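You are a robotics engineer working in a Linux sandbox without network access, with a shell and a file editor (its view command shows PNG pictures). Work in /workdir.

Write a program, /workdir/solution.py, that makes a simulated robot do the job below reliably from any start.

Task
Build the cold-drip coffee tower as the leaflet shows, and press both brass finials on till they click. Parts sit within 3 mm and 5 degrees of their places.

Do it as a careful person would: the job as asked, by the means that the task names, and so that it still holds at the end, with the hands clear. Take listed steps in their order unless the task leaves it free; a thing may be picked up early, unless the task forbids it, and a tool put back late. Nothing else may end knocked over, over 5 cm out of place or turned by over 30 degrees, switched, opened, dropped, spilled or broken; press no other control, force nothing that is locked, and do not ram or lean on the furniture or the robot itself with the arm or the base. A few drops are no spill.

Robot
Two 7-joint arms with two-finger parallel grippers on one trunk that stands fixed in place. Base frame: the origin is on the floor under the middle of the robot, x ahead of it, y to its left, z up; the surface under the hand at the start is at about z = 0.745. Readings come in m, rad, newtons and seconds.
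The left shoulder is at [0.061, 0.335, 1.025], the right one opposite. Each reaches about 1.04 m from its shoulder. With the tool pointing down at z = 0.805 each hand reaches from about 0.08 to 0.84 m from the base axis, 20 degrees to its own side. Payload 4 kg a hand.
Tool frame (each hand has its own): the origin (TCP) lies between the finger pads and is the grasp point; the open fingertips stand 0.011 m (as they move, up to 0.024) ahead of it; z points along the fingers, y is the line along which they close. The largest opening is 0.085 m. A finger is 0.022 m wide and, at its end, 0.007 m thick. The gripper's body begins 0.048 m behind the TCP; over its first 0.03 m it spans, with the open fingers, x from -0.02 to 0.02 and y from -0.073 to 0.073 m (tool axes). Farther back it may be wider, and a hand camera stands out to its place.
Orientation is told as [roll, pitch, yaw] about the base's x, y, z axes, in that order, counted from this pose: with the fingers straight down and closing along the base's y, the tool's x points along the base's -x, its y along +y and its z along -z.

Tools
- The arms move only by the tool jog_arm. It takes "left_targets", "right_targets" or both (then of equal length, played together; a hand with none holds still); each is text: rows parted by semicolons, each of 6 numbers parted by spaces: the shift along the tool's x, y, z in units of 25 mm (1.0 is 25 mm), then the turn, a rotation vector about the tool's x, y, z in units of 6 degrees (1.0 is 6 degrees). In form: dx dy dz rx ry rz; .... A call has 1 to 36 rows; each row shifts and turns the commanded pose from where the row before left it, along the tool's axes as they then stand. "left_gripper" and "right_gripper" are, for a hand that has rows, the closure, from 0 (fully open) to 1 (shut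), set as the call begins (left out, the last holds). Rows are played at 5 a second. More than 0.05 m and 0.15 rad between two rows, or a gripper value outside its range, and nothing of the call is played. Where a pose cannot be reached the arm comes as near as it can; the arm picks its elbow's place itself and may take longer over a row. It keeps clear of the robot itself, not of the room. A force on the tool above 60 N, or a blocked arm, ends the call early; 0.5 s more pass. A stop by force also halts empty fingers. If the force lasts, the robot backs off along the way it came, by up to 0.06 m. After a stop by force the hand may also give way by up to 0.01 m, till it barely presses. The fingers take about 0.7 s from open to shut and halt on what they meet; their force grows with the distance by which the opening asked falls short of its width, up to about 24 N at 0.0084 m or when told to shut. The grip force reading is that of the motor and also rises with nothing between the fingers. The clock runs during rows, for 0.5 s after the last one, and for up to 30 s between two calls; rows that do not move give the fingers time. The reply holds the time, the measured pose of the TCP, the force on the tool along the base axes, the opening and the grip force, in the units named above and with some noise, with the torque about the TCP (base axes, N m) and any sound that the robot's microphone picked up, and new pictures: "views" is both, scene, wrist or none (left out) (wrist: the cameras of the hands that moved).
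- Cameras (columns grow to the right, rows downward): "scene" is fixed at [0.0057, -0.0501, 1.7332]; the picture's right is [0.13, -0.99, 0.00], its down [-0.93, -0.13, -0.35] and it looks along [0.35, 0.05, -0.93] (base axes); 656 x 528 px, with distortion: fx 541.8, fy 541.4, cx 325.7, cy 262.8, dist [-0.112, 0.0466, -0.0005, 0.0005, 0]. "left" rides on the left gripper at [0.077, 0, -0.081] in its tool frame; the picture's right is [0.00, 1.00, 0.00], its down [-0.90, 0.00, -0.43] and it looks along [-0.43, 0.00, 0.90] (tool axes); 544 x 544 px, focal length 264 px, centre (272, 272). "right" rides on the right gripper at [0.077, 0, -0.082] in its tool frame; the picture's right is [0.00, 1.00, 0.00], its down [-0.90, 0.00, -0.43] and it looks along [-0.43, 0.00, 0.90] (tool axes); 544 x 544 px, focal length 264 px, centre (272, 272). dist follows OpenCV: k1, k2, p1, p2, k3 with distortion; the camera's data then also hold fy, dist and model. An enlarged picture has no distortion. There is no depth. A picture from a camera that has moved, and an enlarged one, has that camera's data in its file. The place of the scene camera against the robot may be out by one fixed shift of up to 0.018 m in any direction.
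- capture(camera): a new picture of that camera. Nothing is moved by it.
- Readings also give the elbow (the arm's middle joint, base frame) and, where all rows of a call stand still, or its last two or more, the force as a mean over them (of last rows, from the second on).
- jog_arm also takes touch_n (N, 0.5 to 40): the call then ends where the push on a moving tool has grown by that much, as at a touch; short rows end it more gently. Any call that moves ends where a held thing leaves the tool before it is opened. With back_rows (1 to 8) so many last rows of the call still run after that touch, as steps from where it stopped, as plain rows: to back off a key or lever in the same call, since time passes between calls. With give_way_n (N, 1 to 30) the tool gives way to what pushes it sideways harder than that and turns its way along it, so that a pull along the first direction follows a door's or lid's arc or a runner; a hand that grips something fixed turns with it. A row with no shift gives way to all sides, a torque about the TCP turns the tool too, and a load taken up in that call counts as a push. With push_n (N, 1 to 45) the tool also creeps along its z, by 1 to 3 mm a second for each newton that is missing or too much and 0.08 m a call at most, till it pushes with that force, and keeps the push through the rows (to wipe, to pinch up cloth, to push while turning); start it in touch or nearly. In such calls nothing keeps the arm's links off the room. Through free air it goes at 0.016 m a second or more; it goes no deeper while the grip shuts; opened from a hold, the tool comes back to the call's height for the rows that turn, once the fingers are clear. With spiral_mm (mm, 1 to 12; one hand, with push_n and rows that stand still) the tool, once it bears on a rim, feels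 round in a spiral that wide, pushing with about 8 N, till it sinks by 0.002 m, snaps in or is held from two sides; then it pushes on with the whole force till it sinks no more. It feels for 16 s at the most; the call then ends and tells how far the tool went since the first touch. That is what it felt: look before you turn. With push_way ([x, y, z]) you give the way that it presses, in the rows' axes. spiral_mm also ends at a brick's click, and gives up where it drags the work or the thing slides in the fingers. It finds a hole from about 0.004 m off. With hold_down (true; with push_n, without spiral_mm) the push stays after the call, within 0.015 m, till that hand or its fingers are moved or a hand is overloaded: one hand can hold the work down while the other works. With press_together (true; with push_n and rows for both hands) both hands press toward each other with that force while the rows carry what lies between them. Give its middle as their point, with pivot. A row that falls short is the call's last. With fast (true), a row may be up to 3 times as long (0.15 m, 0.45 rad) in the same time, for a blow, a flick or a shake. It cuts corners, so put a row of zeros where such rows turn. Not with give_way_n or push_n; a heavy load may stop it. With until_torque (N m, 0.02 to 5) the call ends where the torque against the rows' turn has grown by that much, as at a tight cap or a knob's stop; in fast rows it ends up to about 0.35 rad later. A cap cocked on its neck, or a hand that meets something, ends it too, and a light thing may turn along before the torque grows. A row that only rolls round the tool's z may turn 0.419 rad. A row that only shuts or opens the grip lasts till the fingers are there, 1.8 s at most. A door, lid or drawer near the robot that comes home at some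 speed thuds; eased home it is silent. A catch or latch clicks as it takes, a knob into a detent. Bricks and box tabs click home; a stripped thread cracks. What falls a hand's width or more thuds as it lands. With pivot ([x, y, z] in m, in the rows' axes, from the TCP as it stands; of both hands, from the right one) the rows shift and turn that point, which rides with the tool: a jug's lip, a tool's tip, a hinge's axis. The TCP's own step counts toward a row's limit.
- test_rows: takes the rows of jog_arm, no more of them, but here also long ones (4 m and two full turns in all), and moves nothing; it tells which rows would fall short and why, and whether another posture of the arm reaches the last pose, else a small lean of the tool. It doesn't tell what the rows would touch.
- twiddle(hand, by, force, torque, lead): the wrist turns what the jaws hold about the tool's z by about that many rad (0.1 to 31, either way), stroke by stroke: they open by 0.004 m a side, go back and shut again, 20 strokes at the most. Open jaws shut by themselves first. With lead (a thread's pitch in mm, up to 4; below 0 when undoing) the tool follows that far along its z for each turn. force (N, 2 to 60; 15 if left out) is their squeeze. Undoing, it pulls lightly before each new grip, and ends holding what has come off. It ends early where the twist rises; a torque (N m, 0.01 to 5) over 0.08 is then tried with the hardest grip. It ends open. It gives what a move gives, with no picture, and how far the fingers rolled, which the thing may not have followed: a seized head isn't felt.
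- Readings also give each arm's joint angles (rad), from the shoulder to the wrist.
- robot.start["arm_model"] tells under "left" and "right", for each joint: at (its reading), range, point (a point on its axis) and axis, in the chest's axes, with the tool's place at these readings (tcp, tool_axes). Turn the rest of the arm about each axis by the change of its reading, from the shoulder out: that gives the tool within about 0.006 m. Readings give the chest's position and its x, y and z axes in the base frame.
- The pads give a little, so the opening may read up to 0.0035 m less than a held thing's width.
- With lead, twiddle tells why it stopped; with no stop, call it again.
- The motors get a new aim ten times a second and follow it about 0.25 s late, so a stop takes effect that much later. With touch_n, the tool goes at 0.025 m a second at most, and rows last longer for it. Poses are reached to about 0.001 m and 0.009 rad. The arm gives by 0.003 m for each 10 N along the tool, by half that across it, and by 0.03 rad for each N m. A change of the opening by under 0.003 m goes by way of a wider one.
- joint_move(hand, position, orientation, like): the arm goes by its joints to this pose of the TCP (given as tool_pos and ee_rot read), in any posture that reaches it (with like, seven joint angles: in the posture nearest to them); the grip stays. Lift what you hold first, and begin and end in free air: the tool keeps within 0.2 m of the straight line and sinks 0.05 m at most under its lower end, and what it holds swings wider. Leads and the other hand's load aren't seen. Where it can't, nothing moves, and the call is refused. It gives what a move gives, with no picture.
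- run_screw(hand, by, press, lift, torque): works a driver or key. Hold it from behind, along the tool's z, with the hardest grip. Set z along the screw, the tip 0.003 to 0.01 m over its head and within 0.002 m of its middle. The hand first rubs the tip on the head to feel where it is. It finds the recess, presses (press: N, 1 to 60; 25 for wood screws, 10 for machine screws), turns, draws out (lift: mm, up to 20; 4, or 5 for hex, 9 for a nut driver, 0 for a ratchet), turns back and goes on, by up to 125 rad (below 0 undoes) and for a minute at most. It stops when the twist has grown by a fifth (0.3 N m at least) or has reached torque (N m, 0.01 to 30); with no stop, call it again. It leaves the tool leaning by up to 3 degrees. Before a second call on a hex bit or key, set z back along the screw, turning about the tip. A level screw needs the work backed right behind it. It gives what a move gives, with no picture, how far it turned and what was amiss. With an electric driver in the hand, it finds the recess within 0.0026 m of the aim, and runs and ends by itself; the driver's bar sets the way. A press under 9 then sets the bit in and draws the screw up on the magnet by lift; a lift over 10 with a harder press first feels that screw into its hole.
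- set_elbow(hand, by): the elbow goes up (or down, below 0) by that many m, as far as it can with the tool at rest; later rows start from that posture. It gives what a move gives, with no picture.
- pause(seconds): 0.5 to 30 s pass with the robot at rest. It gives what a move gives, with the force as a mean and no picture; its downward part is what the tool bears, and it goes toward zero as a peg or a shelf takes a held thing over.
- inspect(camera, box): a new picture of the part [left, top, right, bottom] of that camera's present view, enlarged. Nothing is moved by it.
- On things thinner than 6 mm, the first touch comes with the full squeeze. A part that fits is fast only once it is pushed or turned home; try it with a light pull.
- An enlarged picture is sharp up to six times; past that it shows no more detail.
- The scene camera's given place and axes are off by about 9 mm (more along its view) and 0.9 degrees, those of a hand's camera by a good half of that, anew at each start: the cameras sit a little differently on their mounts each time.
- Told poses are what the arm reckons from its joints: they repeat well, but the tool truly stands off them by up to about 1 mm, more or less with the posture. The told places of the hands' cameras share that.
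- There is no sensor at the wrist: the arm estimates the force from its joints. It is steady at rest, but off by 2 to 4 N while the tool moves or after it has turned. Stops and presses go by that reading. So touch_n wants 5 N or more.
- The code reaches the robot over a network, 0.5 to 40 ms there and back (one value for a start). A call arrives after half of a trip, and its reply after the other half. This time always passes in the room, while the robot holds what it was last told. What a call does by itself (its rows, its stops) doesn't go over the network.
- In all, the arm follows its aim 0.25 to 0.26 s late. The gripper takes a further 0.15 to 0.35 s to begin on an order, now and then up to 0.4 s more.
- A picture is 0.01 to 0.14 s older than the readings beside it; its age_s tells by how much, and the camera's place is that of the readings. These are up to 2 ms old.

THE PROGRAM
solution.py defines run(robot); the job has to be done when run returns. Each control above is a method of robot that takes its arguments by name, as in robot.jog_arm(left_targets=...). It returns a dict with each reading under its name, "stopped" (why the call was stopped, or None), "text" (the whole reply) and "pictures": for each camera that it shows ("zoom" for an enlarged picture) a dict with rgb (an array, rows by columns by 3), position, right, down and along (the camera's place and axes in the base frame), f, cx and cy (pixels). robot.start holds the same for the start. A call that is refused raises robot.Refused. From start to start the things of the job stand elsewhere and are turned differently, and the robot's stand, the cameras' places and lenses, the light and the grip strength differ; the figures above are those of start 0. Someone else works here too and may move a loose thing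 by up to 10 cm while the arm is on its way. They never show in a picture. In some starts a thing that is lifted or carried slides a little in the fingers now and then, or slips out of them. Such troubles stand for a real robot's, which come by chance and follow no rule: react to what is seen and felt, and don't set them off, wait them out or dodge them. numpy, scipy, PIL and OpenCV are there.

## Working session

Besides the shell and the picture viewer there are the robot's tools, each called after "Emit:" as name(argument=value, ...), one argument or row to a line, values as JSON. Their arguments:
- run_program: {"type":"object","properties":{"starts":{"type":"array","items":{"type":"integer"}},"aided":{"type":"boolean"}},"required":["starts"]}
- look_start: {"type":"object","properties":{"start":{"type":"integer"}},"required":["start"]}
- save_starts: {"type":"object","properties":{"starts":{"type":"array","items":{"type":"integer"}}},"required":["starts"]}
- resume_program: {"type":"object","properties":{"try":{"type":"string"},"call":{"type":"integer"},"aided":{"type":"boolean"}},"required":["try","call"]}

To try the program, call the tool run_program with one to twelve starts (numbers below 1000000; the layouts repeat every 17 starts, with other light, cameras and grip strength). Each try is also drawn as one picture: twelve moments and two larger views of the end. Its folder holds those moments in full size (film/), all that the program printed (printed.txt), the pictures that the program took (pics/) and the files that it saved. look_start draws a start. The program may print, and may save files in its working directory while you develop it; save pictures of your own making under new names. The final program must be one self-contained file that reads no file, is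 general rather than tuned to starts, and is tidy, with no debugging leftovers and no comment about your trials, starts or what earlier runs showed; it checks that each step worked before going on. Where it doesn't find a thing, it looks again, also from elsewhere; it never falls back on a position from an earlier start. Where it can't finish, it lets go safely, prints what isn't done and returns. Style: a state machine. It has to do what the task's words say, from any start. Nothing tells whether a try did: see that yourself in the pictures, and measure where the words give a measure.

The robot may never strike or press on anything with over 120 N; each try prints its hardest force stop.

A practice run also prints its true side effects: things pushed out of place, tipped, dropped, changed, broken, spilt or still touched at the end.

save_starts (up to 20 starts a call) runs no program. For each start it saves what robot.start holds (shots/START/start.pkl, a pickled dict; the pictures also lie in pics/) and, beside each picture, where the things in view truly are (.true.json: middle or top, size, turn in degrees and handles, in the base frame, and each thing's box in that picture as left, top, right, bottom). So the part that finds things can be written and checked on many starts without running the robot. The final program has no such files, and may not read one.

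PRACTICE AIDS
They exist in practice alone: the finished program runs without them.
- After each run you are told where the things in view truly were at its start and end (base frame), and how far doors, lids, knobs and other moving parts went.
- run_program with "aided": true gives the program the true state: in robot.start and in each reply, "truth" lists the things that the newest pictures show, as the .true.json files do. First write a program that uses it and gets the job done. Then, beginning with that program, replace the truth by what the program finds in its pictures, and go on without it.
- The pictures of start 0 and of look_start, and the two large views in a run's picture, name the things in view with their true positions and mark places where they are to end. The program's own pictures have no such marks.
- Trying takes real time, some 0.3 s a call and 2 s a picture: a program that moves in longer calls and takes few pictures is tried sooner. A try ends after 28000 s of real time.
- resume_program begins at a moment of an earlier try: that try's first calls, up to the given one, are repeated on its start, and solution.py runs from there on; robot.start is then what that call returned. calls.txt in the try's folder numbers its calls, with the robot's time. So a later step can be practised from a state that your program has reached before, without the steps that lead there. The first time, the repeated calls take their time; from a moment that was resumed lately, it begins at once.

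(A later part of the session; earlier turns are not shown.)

```bash
cd /workdir && cat src/j_job.py
```

```text
# ---------------------------------------------------------------- the job

# Views of the table, round by round, for the left arm (the right one's mirror them):
# the target's place from the board's middle, then heading, lean and distance.
TABLE_VIEWS = [
    [(0.02, 0.42, 0, 0, 0.46), (0.05, 0.36, 0, 40, 0.46), (0.02, 0.22, 0, 10, 0.46), (0.05, 0.10, -30, 30, 0.46)],
    [(0.25, 0.45, 0, 20, 0.42), (0.22, 0.15, -60, 30, 0.42), (-0.08, 0.48, 45, 10, 0.36), (-0.08, 0.16, -90, 10, 0.36)],
    [(0.12, 0.52, -45, 0, 0.34), (0.14, 0.28, -90, 20, 0.34), (-0.1, 0.32, -60, 0, 0.34), (0.0, 0.06, -120, 20, 0.38)]]
FOOT_VIEWS = [(-30, 40, 0.33), (-105, 30, 0.31), (-120, 0, 0.29), (30, 10, 0.29)]
# Where a part that does not go in is tried next: across and along the fingers' closing line.
FEELERS = [(0, 0), (0, 0), (0.0018, 0), (-0.0018, 0), (0, 0.0018), (0, -0.0018), (0.0035, 0), (-0.0035, 0)]
MOST_SETBACKS, MOST_ATTEMPTS = 14, 9


class Job:
    """The state machine. Each state is a method that gives the next state; a Setback leads to recover."""

    def __init__(self, robot):
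        # A fit that fails on a useless picture counts as a setback, and so does a refused call.
        self.troubles = (Setback, robot.Refused, ArithmeticError, LookupError, ValueError, cv2.error)
        left, right = Arm(robot, 'left'), Arm(robot, 'right')
        self.hands = [Hand(left, right), Hand(right, left)]
        self.world = self.transfer = self.step = self.bearers = None
        self.done, self.barred, self.attempts = {}, set(), dict.fromkeys(STEPS, 0)
        self.unclicked, self.setbacks, self.verified = set(), 0, False

    def run(self):
        state = self.wake
        while state:
            try:
                state = state()
            except self.troubles as trouble:
                print(f'Setback: {trouble}')
                self.setbacks += 1
                state = self.recover if self.setbacks <= MOST_SETBACKS else self.finish

    # ---- helpers

    def berth(self, step):
        return Berth(self.world.foot.pose @ frame((0, step.across / 1000, step.height / 1000)), step.depth / 1000)

    def source(self, thing):
        """The berth from which a loose thing is taken; in the stand and in the tower it has a way to rise."""
        depths = [step.depth / 1000 for step in STEPS if step.kind is thing.kind and
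                  (np.linalg.norm(thing.pose[:3, 3] - self.berth(step).pose[:3, 3]) < step.depth / 1000 + 0.01 or
                   (step.kind is VALVE and thing.pose[2, 2] > 0.9))]
        return Berth(thing.pose, max(depths, default=0.015))

    def call_up(self, hand):
        """Clears the way for one hand by sending the other home."""
        for other in self.hands:
            if other is not hand:
                other.go_home()

    def tour(self, hand, stops, radius):
        """Views from each stop (target, heading, lean, distance) that the hand can get to."""
        self.call_up(hand)
        return [hand.shoot(ring(target[:2], radius, target[2], 0.05)[0]) for target, heading, lean, distance in stops
                if hand.face(target, hand.arm.side * heading, lean, distance)]

    def table_tour(self, hand, number):
        """This round's views of the hand's side of the table."""
        board, side = hand.world.board.pose, hand.arm.side
        stops = [(place(board, (x, side * y, 0.015)), *wish) for x, y, *wish in TABLE_VIEWS[number]]
        return self.tour(hand, stops, 0.29)

    def table_views(self, number):
        return [view for hand in self.hands for view in self.table_tour(hand, number)]

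    def tower_views(self):
        """Views of what is built and of the place of the present step."""
        things = [self.world.foot, *self.world.parts(built=True)]
        things += [Thing(self.step.kind, self.berth(self.step).pose)] if self.step else []
        skin, views = np.vstack([place(thing.pose, thing.kind.skin) for thing in things]), []
        for hand in self.hands:
            self.call_up(hand)
            for heading, lean in ((-25, 70), (-60, 50)):
                if hand.face((skin.min(0) + skin.max(0)) / 2, hand.arm.side * heading, lean, 0.4):
                    views.append(hand.shoot(skin))
        follow_shift(self.world, views)
        for view in views:
            anchor(view, self.world.fixtures())
        return views

    def bearers_of(self, step):
        """The foot and the parts of earlier steps that the part of this step rests on."""
        thing = Thing(step.kind, self.berth(step).pose)
        earlier = [self.world.foot] + [self.done[other] for other in STEPS[:STEPS.index(step)] if other in self.done]
        return [lower for lower in earlier if overlap(thing, lower.solids()) > -0.002]

    def covered(self, step):
        """Whether the part of a later step is in the way of lifting the part of this one."""
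        later = [solid for other in STEPS[STEPS.index(step) + 1:] if other in self.done
                 for solid in self.done[other].solids()]
        berth = self.berth(step)
        return any(overlap(Thing(step.kind, shifted(berth.pose, UP * rise)), later) > 0
                   for rise in np.linspace(0.005, berth.depth + HOVER, 4))

    def unbuild(self, step, pose=None):
        """Marks a step as not done; its part counts as loose at the pose, or else as lost."""
        thing = self.done.pop(step)
        thing.built = False
        if pose is None:
            self.world.things.remove(thing)
        else:
            thing.pose = pose

    def audit(self, views):
        """Undoes, from the top down, the steps whose parts are no longer in their places.

        A part that was lost on its way may have fallen into its place, or nearly.
        """
        for step in reversed([step for step in STEPS if step in self.done]):
            thing = self.done[step]
            if not self.covered(step):
                share, pose = misfit(self.world, thing, views, trusted=True)
                if share > 1:
                    print(f'The {thing.kind.name} is not in its place.')
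                    self.unbuild(step, pose if share < np.inf else None)
        if self.step and self.step not in self.done and self.step.kind in self.missing():
            thing = Thing(self.step.kind, self.berth(self.step).pose)
            share, pose = misfit(self.world, thing, views, trusted=False)
            if share < np.inf:
                self.world.things.append(thing)
                thing.built, self.done[self.step] = True, thing
                if share > 1 or thing.kind is FINIAL:
                    self.unbuild(self.step, pose)

    def missing(self):
        kinds = [step.kind for step in STEPS]
        for thing in self.world.things[3:]:
            kinds.remove(thing.kind)
        return kinds

    def take_stock(self, views, askew):
        """Checks the loose parts against the views and looks for the missing ones; gives all finds, weak ones too."""
        world = self.world
        for thing in world.parts(built=False):
            if not stays(world, thing, views):
                world.things.remove(thing)
        for kind, at in STOCK:
            thing = Thing(kind, world.board.pose @ frame(at))
            if kind in self.missing() and all(thing.distance(other) > 0.02 for other in world.things):
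                if pinpoint(world, thing, best_views(thing.middle(), views, 5)).merit > 0.05:
                    world.things.append(thing)
        offers = search(world, self.missing(), views, askew) if self.missing() else []
        found = best_set(world, self.missing(), offers)
        world.things += found
        for thing in found:
            polish(world, thing, views)
            pinpoint(world, thing, best_views(thing.middle(), views, 5))
        return [thing for merit, thing in offers if merit > -0.2]

    def follow_up(self, hints):
        """Looks closely where the views hint at a missing part, and keeps what is there; gives the new views."""
        views, tried = [], []
        for thing in hints:
            if len(tried) < 3 and thing.kind in self.missing() and not clashes(thing, self.world.things[3:] + tried):
                tried.append(Thing(thing.kind, thing.pose))
                hand = min(self.hands, key=lambda hand: np.linalg.norm(hand.arm.home[:3, 3] - thing.middle()))
                self.call_up(hand)
                if hand.face(thing.middle(), 0, 20, 0.26, thing):
                    views.append(hand.shoot(cube(thing.middle(), thing.kind.extent + 0.012)))
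                    if identify(self.world, thing, views[-1:]) > 0.08:
                        self.world.things.append(thing)
        return views

    # ---- states

    def wake(self):
        """Brings both arms to the home posture, over everything on the table; after a setback, a little off it."""
        for hand in self.hands:
            arm = hand.arm
            arm.move([shifted(arm.aim, UP * max(0.0, 1.12 - arm.aim[2, 3]))], rest=0)
            arm.swing(HOME_JOINTS)
            elsewhere = 0.04 * min(self.setbacks, 3) * np.array([(-1) ** self.setbacks, -arm.side, 1])
            arm.move([shifted(arm.home, elsewhere)])
        return self.orient

    def orient(self):
        """Finds the foot, the board and the leaflet, and learns how the cameras sit on their mounts."""
        for hand in self.hands:
            hand.study_fingers()
        first = [hand.shoot() for hand in self.hands]
        world = find_fixtures(first)
        views, feet = [], []
        for hand in self.hands:
            hand.world = world
        for hand, view in zip(self.hands, first):
            own = [view] + self.table_tour(hand, 0)
            calibrate(hand.lens, own, world)
            refit(world.leaflet, first + views + own, (), (0.03, 0.03, 0.001), (0.001, 0.001, 0.2),
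                  narrowing(0.02, 0.003))
            close = self.tour(hand, [(world.foot.middle(), *wish) for wish in FOOT_VIEWS], 0.15)
            foot, support = calibrate(hand.lens, own + close, world)
            if support < 0.4 or len(close) < 2:
                raise Setback(f'the {hand.arm.name} camera does not show the foot clearly')
            views += own
            feet.append(foot)
        world.foot.pose = between(*feet, [0.5])[0]
        world.board.pose = frame((*world.board.pose[:2, 3], world.foot.pose[2, 3] - 0.012), world.foot.pose[:3, :3])
        refit(world.board, views, world.foot.opaque(), (0.01, 0.01, 0.0002), (1e-4, 1e-4, 0.03),
              narrowing(0.008, 0.001))
        self.world = world
        return functools.partial(self.survey, views)

    def survey(self, views):
        """Accounts for every part; while one is missing it looks again from other places."""
        for number in range(len(TABLE_VIEWS)):
            fresh = self.table_views(number) if number else views
            for view in fresh:
                anchor(view, self.world.fixtures(), self.world.opaque(self.world.fixtures()))
            views = [*views, *fresh] if number else fresh
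            views = views + self.follow_up(self.take_stock(views, askew=number > 0))
            if not self.missing():
                return self.plan
        print('Not found: ' + ', '.join(kind.name for kind in self.missing()))
        return self.plan

    def review(self, upset=False):
        """Looks the tower over from both sides; after an upset, or if a part is missing, the table too."""
        views = self.tower_views()
        self.audit(views)
        self.verified = len(self.done) == len(STEPS)
        if self.verified:
            return self.finish
        return functools.partial(self.survey, views + self.table_views(0)) if upset or self.missing() else self.plan

    def plan(self):
        """Picks the next step of the leaflet, and a part, a hand and a grasp for it."""
        self.step = next((step for step in STEPS if step not in self.done), None)
        if self.step is None:
            return self.review
        things = [thing for thing in self.world.parts(built=False) if thing.kind is self.step.kind]
        self.attempts[self.step] += 1 if things else MOST_ATTEMPTS // 2
        if self.attempts[self.step] > MOST_ATTEMPTS:
            return self.finish
        if not things:
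            raise Setback(f'the {self.step.kind.name} is not in sight')
        goal = self.berth(self.step)
        things.sort(key=lambda thing: np.linalg.norm(thing.pose[:3, 3] - goal.pose[:3, 3]))
        if np.linalg.norm(things[0].pose[:3, 3] - goal.pose[:3, 3]) < 0.05:
            things = things[:1]
        self.transfer = cheapest_transfer(((Site(hand, thing, self.source(thing)), Site(hand, thing, goal))
                                           for thing in things for hand in self.hands), barred=self.barred)
        self.bearers = self.bearers_of(self.step)
        for thing in things:
            if self.transfer is None:
                self.transfer, self.bearers = detour(self.hands, thing, self.source(thing), goal, self.barred), []
        if self.transfer is None:
            self.barred.clear()
            raise Setback(f'no grasp reaches the {self.step.kind.name}')
        return self.overlook

    def overlook(self):
        """Looks at the part and its neighbours from above before the hand goes down among them."""
        world, transfer = self.world, self.transfer
        hand, thing, ahead = transfer.hand, transfer.thing, transfer.take[:3, 2] + 0.01 * transfer.take[:3, 0]
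        self.call_up(hand)
        hand.arm.grip(WIDEST, 1)
        if not hand.face(thing.middle(), np.degrees(np.arctan2(ahead[1], ahead[0])), 20, 0.26, thing):
            return functools.partial(self.approach, [])
        wide = hand.shoot(ring(thing.middle()[:2], 0.24, thing.middle()[2], 0.05)[0])
        anchor(wide, world.fixtures(), world.opaque(world.fixtures()))
        for other in world.parts(built=False):
            if other is not thing and thing.distance(other) < 0.3 and not stays(world, other, [wide]):
                if not stays(world, other, [hand.shoot(cube(other.middle(), other.kind.extent + 0.01))]):
                    raise Setback(f'the {other.kind.name} is no longer where it was')
        close = hand.shoot(cube(thing.middle(), thing.kind.extent + 0.012))
        close.drift = wide.drift
        return functools.partial(self.approach, [close]) if self.confirm([close]) else self.plan

    def confirm(self, views):
        """Finds the part in the views; True if the planned grasp still suits it.

        Views may disagree on the height of a part that is propped up, so on a further attempt the grasp follows
        the part to a pose near by, if the hand has room there.
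        """
        transfer, attempts = self.transfer, self.attempts[self.step]
        thing = transfer.thing
        if identify(self.world, thing, views) < -0.03 or not stays(self.world, thing, views[-1:]):
            self.world.things.remove(thing)
            raise Setback(f'the {thing.kind.name} is no longer where it was')
        thing.pose = aligned(thing.kind, thing.pose, transfer.source.pose)
        shift, angle = offset(thing.kind, thing.pose, transfer.source.pose)
        if max(np.linalg.norm(shift[:2]) / 0.005, abs(shift[2]) / 0.002, angle / (6 * DEG)) < max(1, attempts / 3):
            return True
        near = attempts > 1 and np.linalg.norm(shift) < 0.015 and angle < 15 * DEG
        return near and transfer.hand.fits(transfer.take_at(thing.pose), thing)

    def approach(self, views):
        """Brings the open hand just short of the part and looks once more."""
        transfer = self.transfer
        hand, thing = transfer.hand, transfer.thing
        hand.arm.grip(gape(thing.kind), 1)
        lifted = shifted(transfer.take, UP * (transfer.source.depth + HOVER))
        if not hand.travel(standoff(transfer.take), [transfer.take, lifted]):
            self.barred.add((hand, thing, transfer.grasp.attitude))
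            return self.plan
        view, seen = hand.shoot(cube(thing.middle(), thing.kind.extent + 0.012)), Thing(thing.kind, thing.pose)
        refit(seen, [view], self.world.opaque([thing]), (0.002, 0.002, 0.0012), 1e-3, (0.003, 0.002, 0.001, 0.0006))
        view.drift = frame((thing.middle() - seen.middle()) * bool(views))
        if not self.confirm([*views, view]):
            return self.plan
        return functools.partial(self.take, inverse(view.drift) @ thing.pose)

    def take(self, pose):
        """Grips the part, which stands at this pose for the arm, and lifts it free."""
        transfer = self.transfer
        hand, thing, arm = transfer.hand, transfer.thing, transfer.hand.arm
        take = transfer.take_at(pose)
        arrived = arm.move([standoff(take), take], step=0.012, touch_n=12) and arm.grip(0, 5)
        if not arrived or not hand.holds(thing.kind):
            self.barred.add((hand, thing, transfer.grasp.attitude))
            arm.grip(gape(thing.kind))
            arm.move([standoff(arm.aim)], step=0.012)
            raise Setback(f'the fingers did not close on the {thing.kind.name}')
        hand.load, hand.hold = thing, inverse(arm.pose) @ pose
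        hand.hold[1, 3] -= place(hand.hold, UP * WAISTS[thing.kind].best / 1000)[1]
        transfer.source, transfer.take = Berth(thing.pose, transfer.source.depth), take
        lifted = shifted(take, UP * (transfer.source.depth + HOVER))
        if not arm.move([lifted], step=0.012) or not hand.holds(thing.kind):
            raise Setback(f'the {thing.kind.name} slipped out of the fingers')
        return self.carry

    def carry(self):
        """Carries the part to a place over its berth, with room to sag if it can; with no way there, it is put back."""
        transfer = self.transfer
        hand, over = transfer.hand, shifted(transfer.leave, UP * (transfer.goal.depth + HOVER))
        if hand.travel(shifted(over, UP * SAG), [transfer.leave], by_home=False) or hand.travel(over, [transfer.leave]):
            return self.seat
        if transfer.goal is transfer.source:
            raise Setback(f'no way leads on with the {transfer.thing.kind.name}')
        return self.put_back

    def put_back(self):
        """Makes the place that the part came from its goal."""
        transfer = self.transfer
        hand, thing = transfer.hand, transfer.thing
        self.barred.add((hand, thing, transfer.grasp.attitude))
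        transfer.leave = aligned(thing.kind, transfer.source.pose, transfer.take @ hand.hold) @ inverse(hand.hold)
        transfer.goal, self.bearers = transfer.source, []
        return self.carry

    def seat(self):
        """Lowers the part into its berth by sight and touch; if it catches, it is lifted and tried a little aside."""
        transfer = self.transfer
        hand, arm, goal, kind = transfer.hand, transfer.hand.arm, transfer.goal, transfer.thing.kind
        turned = angle_between(transfer.source.pose[:3, 2], UP) > 0.1 or angle_between(goal.pose[:3, 2], UP) > 0.1
        hover, clicks = UP * (goal.depth + HOVER), arm.clicks
        for number, feeler in enumerate(FEELERS):
            seated, _ = hand.gauge(goal, self.bearers, 0.005 if turned and not number else 0.002)
            distance, angle = gap(shifted(seated, UP * max(hover[2], arm.aim[2, 3] - seated[2, 3])), arm.aim)
            if distance > 0.012 or angle > 8 * DEG:
                if not hand.fits(seated, hand.load) or not hand.travel(shifted(seated, hover), [seated]):
                    break
                seated, _ = hand.gauge(goal, self.bearers, 0.002)
            left = self.lower(seated, *feeler)
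            if self.bearers and -0.008 < left < min(0.008, goal.depth / 2) + 0.0004 * number:
                return functools.partial(self.press, clicks) if kind is FINIAL else self.release
            if not self.bearers and (left < 0.006 or number > 1):
                return self.release
            arm.move([shifted(arm.aim, UP * max(0.01, goal.depth + HOVER - left))], step=0.004)
        if goal is transfer.source:
            raise Setback(f'the {kind.name} cannot be put back')
        return self.put_back

    def lower(self, seated, across, along):
        """Goes down until the part touches, with a last look just over the berth; gives the height that is left.

        A part with play in its hole is moved toward its proper place once it has entered.
        """
        hand, goal, kind = self.transfer.hand, self.transfer.goal, self.transfer.thing.kind
        arm, ready = hand.arm, UP * (goal.depth + 0.004)
        if arm.move([shifted(seated, ready)], step=0.008, swing=0.04, touch_n=8):
            lag = arm.aim[:3, 3] - arm.pose[:3, 3]
            seated, trim = hand.gauge(goal, self.bearers, 0.0005)
            trim = unit(trim) * min(np.linalg.norm(trim), PLAY if self.bearers and kind not in FIRM else 0)
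            closing = unit(seated[:3, 1] * (1, 1, 0))
            aim = shifted(seated, lag + along * closing + across * np.cross(closing, UP))
            if arm.move([shifted(aim, ready)], step=0.004, swing=0.04, rest=1, touch_n=8):
                entered = UP * min(goal.depth / 2 + 0.001, 0.008)
                way = [shifted(aim, entered), shifted(aim, trim + entered / 2), shifted(aim, trim - UP * 0.02)]
                arm.move(way, step=0.002 if kind is VALVE else 0.001, rest=0, touch_n=6)
        hand.expect_load()
        return arm.pose[2, 3] - seated[2, 3]

    def press(self, clicks):
        """Presses the finial on until it clicks."""
        arm = self.transfer.hand.arm
        for force in (12, 16, 20):
            if arm.clicks == clicks:
                arm.play([arm.aim] * 6, push_n=force, push_way=(-arm.aim[2, :3]).tolist())
        if arm.clicks == clicks:
            self.unclicked.add(self.step)
        else:
            self.unclicked.discard(self.step)
        arm.play([arm.aim] * 2)
        return self.release

    def release(self):
        """Opens the fingers and draws the hand back."""
        transfer = self.transfer
        hand, thing = transfer.hand, transfer.thing
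        hand.arm.grip(gape(thing.kind))
        hand.load, thing.pose = None, transfer.goal.pose
        hand.arm.move([standoff(hand.arm.aim)], step=0.012)
        if not self.bearers:
            return self.recover if transfer.goal is transfer.source else self.plan
        thing.built, self.done[self.step] = True, thing
        return self.check

    def check(self):
        """Looks whether the part that was just left sits in its place; in doubt, also from the sides."""
        world, hand, thing = self.world, self.transfer.hand, self.transfer.thing
        view = hand.shoot(cube(thing.middle(), thing.kind.extent + 0.03))
        anchor(view, [other for other in world.fixtures() if other is not thing], thing.opaque())
        if self.step in self.unclicked:
            self.unbuild(self.step, thing.pose)
            return self.review
        return self.review if misfit(world, thing, [view], trusted=False)[0] > 1 else self.plan

    def recover(self):
        """Empties the hands, takes them out of the way and finds out how things stand now."""
        if self.world is None:
            return self.wake
        for hand in self.hands:
            if hand.load is not None and hand.holds(hand.load.kind) and self.transfer.goal is not self.transfer.source:
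                return self.put_back
            self.empty(hand)
        for hand in self.hands:
            hand.go_home()
        return functools.partial(self.review, upset=True)

    def empty(self, hand):
        """Opens the hand; a part that it still holds is first lowered until it rests."""
        thing, arm = hand.load, hand.arm
        if thing is not None:
            if arm.opening > 0.003:
                arm.move([shifted(arm.aim, UP * (TABLE_HEIGHT - arm.aim[2, 3]))], step=0.003, touch_n=6)
            arm.grip(gape(thing.kind))
            arm.move([shifted(arm.aim, UP * 0.03 - 0.03 * arm.aim[:3, 2])], step=0.01, touch_n=12)
            self.world.things.remove(thing)
            hand.load = None

    def finish(self):
        """Lets go, takes the hands clear and tells how the job stands."""
        for hand in self.hands if self.world else ():
            try:
                self.empty(hand)
                hand.go_home()
            except self.troubles as trouble:
                print(f'The {hand.arm.name} hand did not get home: {trouble}')
        undone = [step.kind.name for step in STEPS if step not in self.done]
        if undone:
            print('Not done: ' + ', '.join(undone))
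        elif self.verified:
            print('The tower is built and both finials clicked.')
        else:
            print('All parts are put in, but the last look at the tower is not done.')
        return None


def run(robot):
    Job(robot).run()
```

```bash
cd /workdir && cat src/i_hand.py src/f_world.py exp/sim.py
```

```text
# ---------------------------------------------------------------- a hand and its camera

SIGHT = unit([-0.17, 0, 0.985])


class Hand(Pilot):
    """An arm that also looks: at the table, at the tower and at the part that it holds."""

    def __init__(self, arm, other):
        super().__init__(arm, other)
        self.lens = Lens()
        self.whole = View(arm.robot.start['pictures'][arm.name], self.lens, arm.pose, arm.opening)
        self.mount = inverse(arm.pose) @ self.whole.told

    def shoot(self, points=None):
        """A view of the part of the picture that holds the points, or of all of it."""
        size = min(self.whole.free.shape)
        corners = np.array([[0, 0], [size, size]])
        if points is not None:
            camera = self.arm.pose @ self.mount @ self.lens.seat
            corners = self.whole.pixels(place(inverse(camera), points)).clip(0, size)
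        half = int(np.clip(np.ptp(corners, axis=0).max() / 2, size / 12, size / 2))
        column, row = ((corners.min(0) + corners.max(0)) / 2).clip(half, size - half).astype(int).tolist()
        reply = self.arm.robot.inspect(camera=self.arm.name, box=[column - half, row - half, column + half, row + half])
        return View(reply['pictures']['zoom'], self.lens, self.arm.pose, self.arm.opening)

    def study_fingers(self):
        """Finds from the finger pads where the camera really sits on its mount."""
        self.arm.grip(0.05)
        self.lens.seat = np.eye(4)
        view = self.shoot(place(self.arm.pose, cube(0, np.array([0.02, 0.05, 0.035])))).unmasked()
        pads, shifts = finger_pads(self.arm.opening), np.arange(-0.014, 0.015, 0.004)

        def best_of(starts, reaches):
            return max((fit(pads, [view], lambda values, _: inverse(view.told @ nudge(values)) @ view.tool,
                            [0.007, 0.007, 0.01] + [0.004] * 3, reaches, (), start) for start in starts),
                       key=lambda result: result[1])
        values, _ = best_of(itertools.product(shifts, shifts, (-0.008, 0.008), *[(0,)] * 3), (0.002, 0.001, 0.0005))
        along_fingers = np.r_[self.mount[2, :3], 0, 0, 0]
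        values, _ = best_of(values + np.arange(-0.02, 0.021, 0.002)[:, None] * along_fingers, (0.001, 0.0005, 0.0003))
        values, support = best_of([values], (0.0005, 0.0003, 0.0002))
        self.lens.seat = nudge(values)
        self.arm.grip(WIDEST)
        if support < 0.6:
            raise Setback(f'the {self.arm.name} camera does not show the fingers clearly')

    def viewpoint(self, target, heading, lean, distance):
        axes = tool_axes(heading * DEG, lean * DEG)
        return frame(target - axes @ (self.mount[:3, 3] + distance * SIGHT), axes)

    def face(self, target, heading, lean, distance, subject=None):
        """Goes to where the camera sees the target from about this side (degrees); False if there is no such place.

        The hand stays over all loose parts, and prefers places from which nothing hides the subject.
        """
        choices = itertools.product(range(-165, 181, 15), range(0, 81, 10), (0, 0.04, 0.09, 0.15))
        wishes = sorted((abs(aside) / 60 + abs(slant - lean) / 15 + back / 0.06, heading + aside, slant, back)
                        for aside, slant, back in choices)[:250]
        costs = np.array([wish[0] for wish in wishes])
        poses = np.array([self.viewpoint(target, toward, slant, distance + back) for _, toward, slant, back in wishes])
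        spheres, solids = self.spheres(), self.obstacles()
        centres = carried(poses, spheres)
        high = (centres[..., 2] - spheres[:, 3]).min(1) > self.world.ceiling() + 0.01
        clear = high & (clearance(solids, centres, spheres[:, 3]) > 0.02)
        slack = self.slack_from_home(poses[clear][:, None], solids)
        order = np.argsort(costs[clear] + 2 * (1 - slack) + 99 * (slack < 0.1))[:min(30, (slack >= 0.1).sum())]
        poses, costs = poses[clear][order], (costs[clear] + 2 * (1 - slack))[order]
        if subject is not None:
            blockers, skin = self.world.opaque([subject]), place(subject.pose, subject.kind.skin[::3]) + UP * 0.001
            costs += [5 * blocked(blockers, skin, place(pose, self.mount[:3, 3])).mean() for pose in poses]
        return any(self.travel(pose) for pose in poses[np.argsort(costs)[:4]])

    def holds(self, kind):
        return -0.005 < self.arm.opening - WAISTS[kind].width / 1000 < 0.004

    def expect_load(self):
        if not self.holds(self.load.kind):
            raise Setback(f'the {self.load.kind.name} slipped out of the fingers')

    def fits(self, pose, thing):
        """Whether the hand has room to stand at the pose with its fingers open round the thing."""
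        spheres = hand_spheres(gape(thing.kind), 0.002)
        return clearance(self.obstacles([thing]), carried(pose[None], spheres), spheres[:, 3])[0] > 0

    def pinched(self, height, across, swing):
        """The load's pose in the tool frame if it has swung, and the pads hold it at this height and so far aside."""
        axes = turn((0, swing, 0)) @ self.hold[:3, :3]
        pads = np.array([0, 0, fingertip(self.arm.opening) - 0.015]) + across * np.cross((0, 1, 0), axes[:, 2])
        return frame(pads - height * axes[:, 2], axes)

    def find_load(self, view, leeway):
        """The pose of the load in the view; it may have slid down in the fingers, and by about the leeway aside.

        Where that does not bear it out, it is sought farther and farther, wherever the pads may still hold it.
        """
        kind, tool, view = self.load.kind, view.tool, view.unmasked()
        closing = unit(tool[:3, 1] * (1, 1, 0))
        level = frame(tool[:3, 3], np.column_stack([np.cross(closing, UP), closing, UP]))
        blockers = self.world.opaque([self.load]) + [solid.moved(tool) for solid in hand_boxes(self.arm.opening)]

        def slid(ahead, drop, swing):
            return level @ nudge((ahead, 0, -drop, 0, swing, 0)) @ inverse(level) @ tool @ self.hold

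        def worth(pose, tolerance=0.0006):
            verdict = judge(Thing(kind, pose), [view], blockers, tolerance)
            return verdict.edges - 0.6 * max(0.0, 0.45 - verdict.colours)

        def attempt(start, leeway, rise):
            def pose(values):
                return level @ nudge(values) @ inverse(level) @ start
            spread = np.minimum(leeway * np.array([1, 1, 5, 5, 10, 5]), (1, 0.0005, rise, 0.005, 0.05, 0.005))
            values, _ = fit(kind, [view], lambda values, _: inverse(view.pose) @ pose(values),
                            spread, (0.6 * leeway + 0.001, 0.0015, 0.001, 0.0005, 0.0003), blockers)
            return worth(pose(values)), pose(values), values[2]

        def seek(starts, charge):
            likeliest = sorted(starts, key=lambda start: -worth(start, 0.0015))[:16]
            return [(score - charge, pose) for score, pose, _ in (attempt(start, 0.004, 0.003) for start in likeliest)]
        tries = [attempt(slid(0, 0, 0), leeway, 0.0005)]
        for drop in (0.004, 0.009, 0.015):
            score, pose, rise = attempt(slid(0, drop, 0), leeway, 0.003)
            if rise < drop - 0.0015:
                tries.append((score - 2 * drop - 0.02, pose))
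        if max(entry[0] for entry in tries) < 0.55:
            drops = np.arange(-0.005, min(0.6 * kind.height, 0.06), 0.005)
            ways = itertools.product((-0.007, 0, 0.007), drops, np.arange(-24, 25, 8) * DEG)
            tries += seek((slid(*way) for way in ways), 0.18)
        if max(entry[0] for entry in tries) < 0.4:
            heights = np.arange(WAISTS[kind].low - 10, WAISTS[kind].high + 11, 5) / 1000
            ways = itertools.product(heights, np.arange(-0.015, 0.016, 0.005), np.arange(-104, 105, 8) * DEG)
            tries += seek((tool @ self.pinched(*way) for way in ways), 0.25)
        return max(tries, key=lambda entry: entry[0])[1]

    def gauge(self, berth, bearers, leeway):
        """Measures in one picture how the load stands to the bearers of its berth.

        Gives the tool's pose at which the load would lie in the berth. As the bearers may stand a little off within
        their own play, also gives the level shift from there to the load's proper place over the foot.
        """
        self.expect_load()
        load, world, tool = self.load, self.world, self.arm.pose
        skin = np.vstack([place(pose, load.kind.skin) for pose in (tool @ self.hold, berth.pose)])
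        view = self.shoot(np.vstack([cube(point, 0.012) for point in skin[::5]] + [cube(berth.pose[:3, 3], 0.05)]))
        load.pose = self.find_load(view, leeway)
        self.hold = inverse(tool) @ load.pose

        def seated():
            return inverse(view.drift) @ aligned(load.kind, berth.pose, view.drift @ load.pose) @ inverse(self.hold)
        firm = [thing for thing in world.fixtures() if thing.kind in FIRM]
        anchor(view, firm, world.opaque([world.leaflet, *firm]))
        proper, view.drift = seated(), np.eye(4)
        anchor(view, world.fixtures(), load.opaque())
        if bearers:
            anchor(view, bearers, world.opaque(bearers), (0.0012, 0.0008, 0.0005, 0.0003), (6e-4, 6e-4, 4e-4), 1e-4)
        return seated(), (proper - seated())[:3, 3] * (1, 1, 0)


# ---------------------------------------------------------------- the work place and ways through it

TRUNK = [box((-0.25, 0.19), (-0.47, 0.47), (0.5, 0.77)), drum(0.11, 0.7, 1.75, -0.09, 0.0),
         box((-0.25, 0.06), (-0.2, 0.2), (1.55, 1.9))]
ROOM = [box((-0.21, 0.62), (-0.67, 0.67), (-0.1, 0.0)), box((-1, 1), (-1.0, -0.64), (-1, 2)),
        box((0.58, 1.0), (-1, 1), (-1, 2))]
LINK_MARGIN, BODY_MARGIN, LOAD_MARGIN, WAY_MARGIN = 0.025, 0.005, 0.008, 0.012
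SAG = 0.04  # how far a part may slide down in the fingers on its way


class World:
    """What is known of the table: the board, the foot, and all things (these two and the leaflet among them)."""

    def __init__(self, board, foot, leaflet):
        self.board, self.foot, self.leaflet = self.things = [board, foot, leaflet]

    def solids(self, without=()):
        room = [solid.moved(self.board.pose) for solid in ROOM]
        return room + [solid for thing in self.things if thing not in without for solid in thing.solids()]

    def opaque(self, without=()):
        return [solid for thing in self.things if thing not in without for solid in thing.opaque()]

    def parts(self, built):
        return [thing for thing in self.things[3:] if thing.built == built]

    def fixtures(self):
        return [self.foot, self.board] + self.parts(built=True)

    def ceiling(self):
        """The height that no loose part reaches, wherever it may be."""
        return self.board.pose[2, 3] + 0.165


class Pilot:
    """Finds and drives clear ways for one arm, with or without a part in its hand."""

    def __init__(self, arm, other):
        self.arm, self.other, self.world = arm, other, None
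        self.load, self.hold = None, None
        self.trail = []

    def obstacles(self, without=()):
        return self.world.solids((self.load, *without)) + self.other.solids() + TRUNK

    def spheres(self):
        spheres = hand_spheres(self.arm.opening, BODY_MARGIN)
        if self.load is None:
            return spheres
        skin = place(self.hold, self.load.kind.skin)
        return np.vstack([spheres, np.column_stack([skin, np.full(len(skin), LOAD_MARGIN)])])

    def slack(self, joints, ways, solids):
        """How freely the arm passes each pose of the ways (steps, rows): 1 is ample, under 0 is too tight."""
        chain = self.arm.chain
        postures, reserves = chain.follow(joints, ways)
        room = clearance(solids, chain.links(postures.reshape(-1, 7)), chain.LINK_RADII, 0.15).reshape(reserves.shape)
        column = drum(0.06, 0.7, self.arm.shoulder[2] + 0.05, *self.arm.shoulder[:2])
        own = np.min([column.distance(ways[..., :3, 3] - back * ways[..., :3, 2]) for back in (0, 0.1, 0.2, 0.31)], 0)
        return np.min([reserves / 0.45, (room - LINK_MARGIN) / 0.1, (own - 0.1) / 0.1, np.ones_like(own)], 0)

    def slack_from_home(self, stations, solids):
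        """For rows of poses that are passed in turn: the least slack when the arm comes from home."""
        stations = np.asarray(stations)
        if not len(stations):
            return np.zeros(0)
        lead = np.stack([between(self.arm.home, pose, np.arange(1, 11) / 10) for pose in stations[:, 0]], 1)
        joints = self.arm.chain.follow(np.tile(HOME_JOINTS, (len(stations), 1)), lead)[0][-1]
        return self.slack(joints, stations.transpose(1, 0, 2, 3), solids).min(0)

    def route_slack(self, routes, solids):
        """The least slack on each route from here on; a tight spot at the very start does not count."""
        ways = [subdivide(self.arm.aim, [self.arm.aim, *route], 0.035, 0.14) for route in routes]
        steps = np.arange(max(map(len, ways)))
        ways = np.stack([way[np.minimum(steps, len(way) - 1)] for way in ways], 1)
        slack = self.slack(np.tile(self.arm.joints, (len(routes), 1)), ways, solids)
        allowance = np.maximum(0, 0.1 - slack[0]) * (steps < 8)[:, None]
        return (slack + allowance).min(0)

    def routes(self, goal):
        start, home = self.arm.aim, self.arm.home
        top = max(start[2, 3], goal[2, 3])

        def raised(pose, height):
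            return shifted(pose, UP * max(0.0, height - pose[2, 3]))

        def backed(pose, height):
            return raised(shifted(pose, -0.07 * pose[:3, 2]), height)
        routes = [[goal]]
        for height, (leave, enter) in itertools.product(top + np.array([0, 0.06, 0.14, 0.25]),
                                                        itertools.product((raised, backed), repeat=2)):
            first, last = leave(start, height), enter(goal, height)
            routes += [[first, last, goal], [first, raised(home, height), last, goal]]
            if leave is enter:
                routes.append([first, frame((first[:3, 3] + last[:3, 3]) / 2, home[:3, :3]), last, goal])
        if goal is home and len(self.trail) < 20:
            routes.append(self.trail[::-1] + [home])
        return routes

    def skimming(self, way, solids, spheres):
        """The area by which a way runs too low.

        An empty hand keeps over the loose parts, as one may have been moved; a load keeps room to sag.
        """
        centres, radii = carried(way[1:], spheres), spheres[:, 3]
        if self.load is None:
            under = self.world.ceiling() - (centres[..., 2] - radii).min(1)
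        else:
            skin = slice(-len(self.load.kind.skin), None)
            under = 3 * (WAY_MARGIN - clearance(solids, centres[:, skin] - UP * SAG, radii[skin], WAY_MARGIN))
        return np.maximum(under, 0) @ np.linalg.norm(np.diff(way[:, :2, 3], axis=0), axis=1)

    def scraping(self, route, solids, spheres):
        """By how much any spot of hand or load comes too near to something, and nearer than at the route's ends."""
        centres, radii = carried(subdivide(self.arm.aim, [self.arm.aim, *route], 0.004, 0.02), spheres), spheres[:, 3]
        tight = clearance(solids, centres, radii, 0.003) < 0.003
        tight[[0, -1]] = True
        gaps = clearance(solids, centres[tight].reshape(-1, 1, 3), np.zeros(1), 0.06).reshape(-1, len(radii)) - radii
        return max(0.0, (np.minimum(gaps[[0, -1]].min(0), 0.003) - 0.001 - gaps).max())

    def find_route(self, goal, then=()):
        """The best clear route to the goal after which the poses in then are still in reach, or None."""
        solids, spheres, start = self.obstacles(), self.spheres(), self.arm.aim

        def room(poses):
            return clearance(solids, carried(poses, spheres), spheres[:, 3], 0.04)

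        def toll(gaps, way, route):
            scrape = self.scraping(route, solids, spheres) if gaps.min() < WAY_MARGIN else 0.0
            return len(way) + 150 * (0.04 - gaps).sum() + 5000 * self.skimming(way, solids, spheres) + 50000 * scrape
        least = min(WAY_MARGIN, room(np.array([start, goal])).min() - 0.002)
        ways = sorted(((subdivide(start, route, 0.02, 0.1), route) for route in self.routes(goal)),
                      key=lambda pair: len(pair[0]))
        options = []
        for first in range(0, len(ways), 6):
            batch = [(room(way), way, route) for way, route in ways[first:first + 6]]
            clear = [entry for entry in batch if entry[0].min() >= least]
            slacks = self.route_slack([[*route, *then] for *_, route in clear], solids) if clear else []
            options += [(toll(*entry) + 60 * (1 - slack), entry[2]) for entry, slack in zip(clear, slacks) if slack > 0]
            if options and min(cost for cost, _ in options) < len(ways[min(first + 6, len(ways) - 1)][0]) + 30:
                break
        options.sort(key=lambda option: option[0])
        return next((route for _, route in options[:5] if self.arm.reaches([*route, *then])), None)

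    def drive(self, route, then=()):
        """Follows the route in short stretches; False as soon as the real posture makes the rest too tight."""
        way, solids = list(subdivide(self.arm.aim, route, 0.035, 0.12)), self.obstacles()
        self.trail += [self.arm.aim, *route[:-1]]
        while way:
            slack = self.route_slack([[*way, *then]], solids)[0]
            if slack < -0.1:
                return False
            count = 30 if slack > 0.8 else 6
            stretch, way = way[:count], way[count:]
            if not self.arm.play(stretch + ([] if way else stretch[-1:] * 2)):
                raise Setback(f'the {self.arm.name} arm was stopped on its way: {self.arm.stopped}')
        return True

    def travel(self, goal, then=(), by_home=True):
        """Goes to the goal, if need be by way of the home posture; False if there is no way."""
        for _ in range(3):
            route = self.find_route(goal, then)
            if route is not None and self.drive(route, then):
                return True
            if route is None:
                if not by_home or self.at_home():
                    break
                self.go_home()
        return False

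    def at_home(self):
        return np.abs(self.arm.joints - HOME_JOINTS).max() < 0.15

    def go_home(self):
        if not self.at_home() and not self.travel(self.arm.home, by_home=False):
            self.escape()
        if not self.at_home():
            self.unwind()
        self.trail = []

    def unwind(self):
        """Goes by the joints to the home posture; a way that the robot finds too sweeping is taken in pieces."""
        arm = self.arm
        try:
            arm.swing(HOME_JOINTS)
        except arm.robot.Refused:
            if self.unwinding(arm.joints, self.obstacles(), self.spheres())[0] < 0.02:
                raise
            for joints in np.linspace(arm.joints, HOME_JOINTS, 7)[1:]:
                arm.swing(joints)

    def unwinding(self, joints, solids, spheres):
        """Of the way by the joints from this posture home: the least room for hand and arm, and the tool's sweep."""
        chain, shares = self.arm.chain, np.linspace(0, 1, 16)
        postures = joints + shares[:, None] * (HOME_JOINTS - joints)
        tools = chain.forward(postures)[0]
        room = min(clearance(solids, carried(tools, spheres), spheres[:, 3], 0.12).min(),
                   clearance(solids, chain.links(postures), chain.LINK_RADII, 0.12).min() + 0.04)
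        return room, np.linalg.norm((tools - between(tools[0], tools[-1], shares))[:, :3, 3], axis=1).max()

    def escape(self):
        """Where no route leads home: gets into free air, from where the arm can go on by its joints."""
        solids, spheres, start, home = self.obstacles(), self.spheres(), self.arm.aim, self.arm.home
        routes = []
        for back, height, share, twist in itertools.product((0, 0.06, 0.14), (1.05, 1.2), (0, 0.5, 1), (0, 0.5)):
            aside = shifted(start, -back * start[:3, 2])
            high = shifted(aside, UP * max(0.04, height - aside[2, 3]))
            end = frame(high[:3, 3] + share * (home[:3, 3] - high[:3, 3]), between(start, home, [twist])[0, :3, :3])
            routes.append([aside, between(aside, high, [0.6])[0], end])
        worth = []
        for route, slack in zip(routes, self.route_slack(routes, solids)):
            way = subdivide(start, route, 0.02, 0.12)
            room = clearance(solids, carried(way, spheres), spheres[:, 3], 0.03)[2:].min()
            postures, _ = self.arm.chain.follow(self.arm.joints[None], way[:, None])
            onward, sweep = self.unwinding(postures[-1, 0], solids, spheres)
            worth.append(min(room / 0.02, 0.3 + 2 * slack, onward / 0.07, 1) + 0.1 * slack + onward - 0.5 * sweep)
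        best = np.argmax(worth)
        self.arm.move(routes[best], **({} if worth[best] > 0.7 else {'step': 0.01, 'touch_n': 12}))
exec(open('/workdir/exp/dev.py').read())
from truthlib import truth
class Fake:
    class Refused(Exception): pass
    def __init__(s,i):
        s.start=pickle.load(open(f'/workdir/shots/{i}/start.pkl','rb')); st=s.start; s.t=0; s.calls=0
        s.ch={h:Chain(st['arm_model'][h],frame(st['chest position'],np.array(st['chest axes']).T)) for h in('left','right')}
        s.q={h:np.array(st[h+'_joint angles']) for h in s.ch}; s.aim={h:frame(st[h+'_tool_pos'],Rotation.from_euler('xyz',st[h+'_ee_rot']).as_matrix()@TOOL_DOWN) for h in s.ch}
        s.open={h:0.085 for h in s.ch}; s.width=0
    def reply(s):
        r=dict(stopped=None,text='',time_s=s.t); s.calls+=1
        for h in s.ch:
            T=s.ch[h].forward(s.q[h][None])[0][0]
            r.update({h+'_tool_pos':T[:3,3],h+'_ee_rot':Rotation.from_matrix(T[:3,:3]@TOOL_DOWN).as_euler('xyz'),h+'_joint angles':s.q[h],h+'_ft_force':[0,0,0],h+'_opening':s.open[h]})
        return r
    def poses(s,h,text):
        T=s.aim[h]; out=[]
        for row in text.split(';'):
            v=np.array(row.split(),float); T=T@frame(v[:3]*0.025,turn(v[3:]*6*DEG)); out.append(T)
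        return out
    def jog_arm(s,**k):
        for h in s.ch:
            if h+'_targets' in k:
                P=s.poses(h,k[h+'_targets']); q,res=s.ch[h].follow(s.q[h][None],np.array(P)[:,None]); s.q[h]=q[-1,0]; s.aim[h]=P[-1]; s.t+=0.2*len(P)+0.5
                if res.min()<-0.5: print('   SHORT',h)
            if h+'_gripper' in k: s.open[h]=0.085*(1-k[h+'_gripper']) or s.width
        return s.reply()
    def test_rows(s,**k): return dict(text='')
    def joint_move(s,hand,position,orientation,like):
        s.q[hand]=np.array(like); s.aim[hand]=s.ch[hand].forward(s.q[hand][None])[0][0]; s.t+=4; return s.reply()
def desc(t): return '%d/%d'%(np.degrees(np.arctan2(t[1,2]+1e-3*t[1,0],t[0,2]+1e-3*t[0,0])),np.degrees(np.arccos(np.clip(-t[2,2],-1,1))))
Hand.shoot=lambda s,p=None:None
anchor=lambda *a,**k:1
refit=lambda *a,**k:None
stays=lambda *a:True
follow_shift=lambda *a:None
misfit=lambda w,t,v,trusted:(0,t.pose)
Hand.gauge=lambda s,b,be,l:(aligned(s.load.kind,b.pose,s.arm.pose@s.hold)@inverse(s.hold),np.zeros(3))
EV=[]
_esc=Pilot.escape
def _e(s): EV.append('escape %s in %s from %s %s'%(s.arm.name,JOB.now,s.arm.aim[:3,3].round(2),desc(s.arm.aim))); _esc(s); EV.append('   onward %s q %s'%(terms(s),s.arm.joints.round(1)))
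def terms(s):
    chain=s.arm.chain; joints=s.arm.joints; solids=s.obstacles(); spheres=s.spheres()
    postures = joints + np.linspace(0, 1, 16)[:, None] * (HOME_JOINTS - joints)
    tools = chain.forward(postures)[0]
    stray = np.linalg.norm(tools[:, :3, 3] - between(tools[0], tools[-1], np.linspace(0, 1, 16))[:, :3, 3], axis=1)
    return np.round([clearance(solids, carried(tools, spheres), spheres[:, 3], 0.12).min(),clearance(solids, chain.links(postures), chain.LINK_RADII, 0.12).min() + 0.04,0.25 - stray.max(), tools[:, 2, 3].min() - tools[[0, -1], 2, 3].min() + 0.12],2)
Pilot.escape=_e
_face=Hand.face
def _f(s,*a):
    r=_face(s,*a)
    if not r: EV.append('no viewpoint %s %s'%(s.arm.name,JOB.now))
    return r
Hand.face=_f
class V: drift=np.eye(4)
Hand.shoot=lambda s,p=None:V()
class SimJob(Job):
    verbose=False
    def orient(s):
        s.world=s.given
        for h in s.hands: h.world=s.world
        s.table_views(0)
        for h in s.hands: s.tour(h,[(s.world.foot.middle(),*w) for w in FOOT_VIEWS],0.15)
        return s.plan
    def seat(s):
        t=s.transfer
        if t.hand.arm.aim[2,3]-t.leave[2,3]<t.goal.depth+HOVER+0.02: EV.append('low hover '+t.thing.kind.name)
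        return Job.seat(s)
    def lower(s,seated,*a):
        s.transfer.hand.arm.move([seated]); return 0.0
    def survey(s,v=()): return s.plan
    def confirm(s,v): return True
    def press(s,c): return s.release
    def plan(s):
        t0=time.time(); r=Job.plan(s); t=s.transfer
        if s.step and r!=s.finish:
            s.hands[0].arm.robot.width=WAISTS[t.thing.kind].width/1000
            line='%s %s %s %.1f %s>%s %s t%.0f'%(t.thing.kind.name.split()[-1],t.hand.arm.name[0],t.grasp.attitude,t.cost,desc(t.take),desc(t.leave),'' if s.bearers else 'DETOUR tilt %.0f'%np.degrees(angle_between(t.goal.pose[:3,2],UP)),time.time()-t0)
            if s.verbose: print('  ',line)
            elif t.cost>7 or not s.bearers or s.attempts[s.step]>1: EV.append(line)
        return r
    def run(s):
        state=s.wake
        while state:
            s.now=getattr(state,'func',state).__name__
            try: state=state()
            except Setback as e: EV.append('SETBACK %s'%e); return
def simulate(i,verbose=False,change=None):
    global JOB
    rb=Fake(i); JOB=SimJob(rb); JOB.given=true_world(truth(i)); JOB.verbose=verbose
    for t in JOB.given.things[:3]: t.built=False
    if change: change(JOB.given)
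    EV.clear(); t0=time.time(); JOB.run()
    print('layout',i,'robot %.0f s'%rb.t,'calls',rb.calls,'cpu %.0f'%(time.time()-t0),'parts',len(JOB.given.things)-3)
    for e in EV: print('    ',e)
if __name__=='__main__':
    for i in map(int,sys.argv[1:]): simulate(i,len(sys.argv)==2)
def staged(i,upto):
    """a job at layout i with the first steps built, arms at home"""
    global JOB
    rb=Fake(i); JOB=j=SimJob(rb); j.world=true_world(truth(i)); j.now='x'
    for t in j.world.things[:3]: t.built=False
    for h in j.hands: h.world=j.world; h.arm.swing(HOME_JOINTS)
    for st in STEPS[:upto]:
        t=[t for t in j.world.parts(False) if t.kind is st.kind][0]; t.pose=j.berth(st).pose; t.built=True; j.done[st]=t
    return j
def restaged(run, i, layout):
    """a sim job in the world of a saved shot"""
    global JOB
    S=Shots(run); rb=Fake(layout); JOB=j=SimJob(rb); j.world=S.world(i); j.now='x'
    for h in j.hands: h.world=j.world; h.arm.swing(HOME_JOINTS)
    for st in STEPS:
        t=[t for t in j.world.parts(True) if t.kind is st.kind and np.linalg.norm(t.pose[:3,3]-j.berth(st).pose[:3,3])<0.003]
        if t: j.done[st]=t[0]
    return j,S
```

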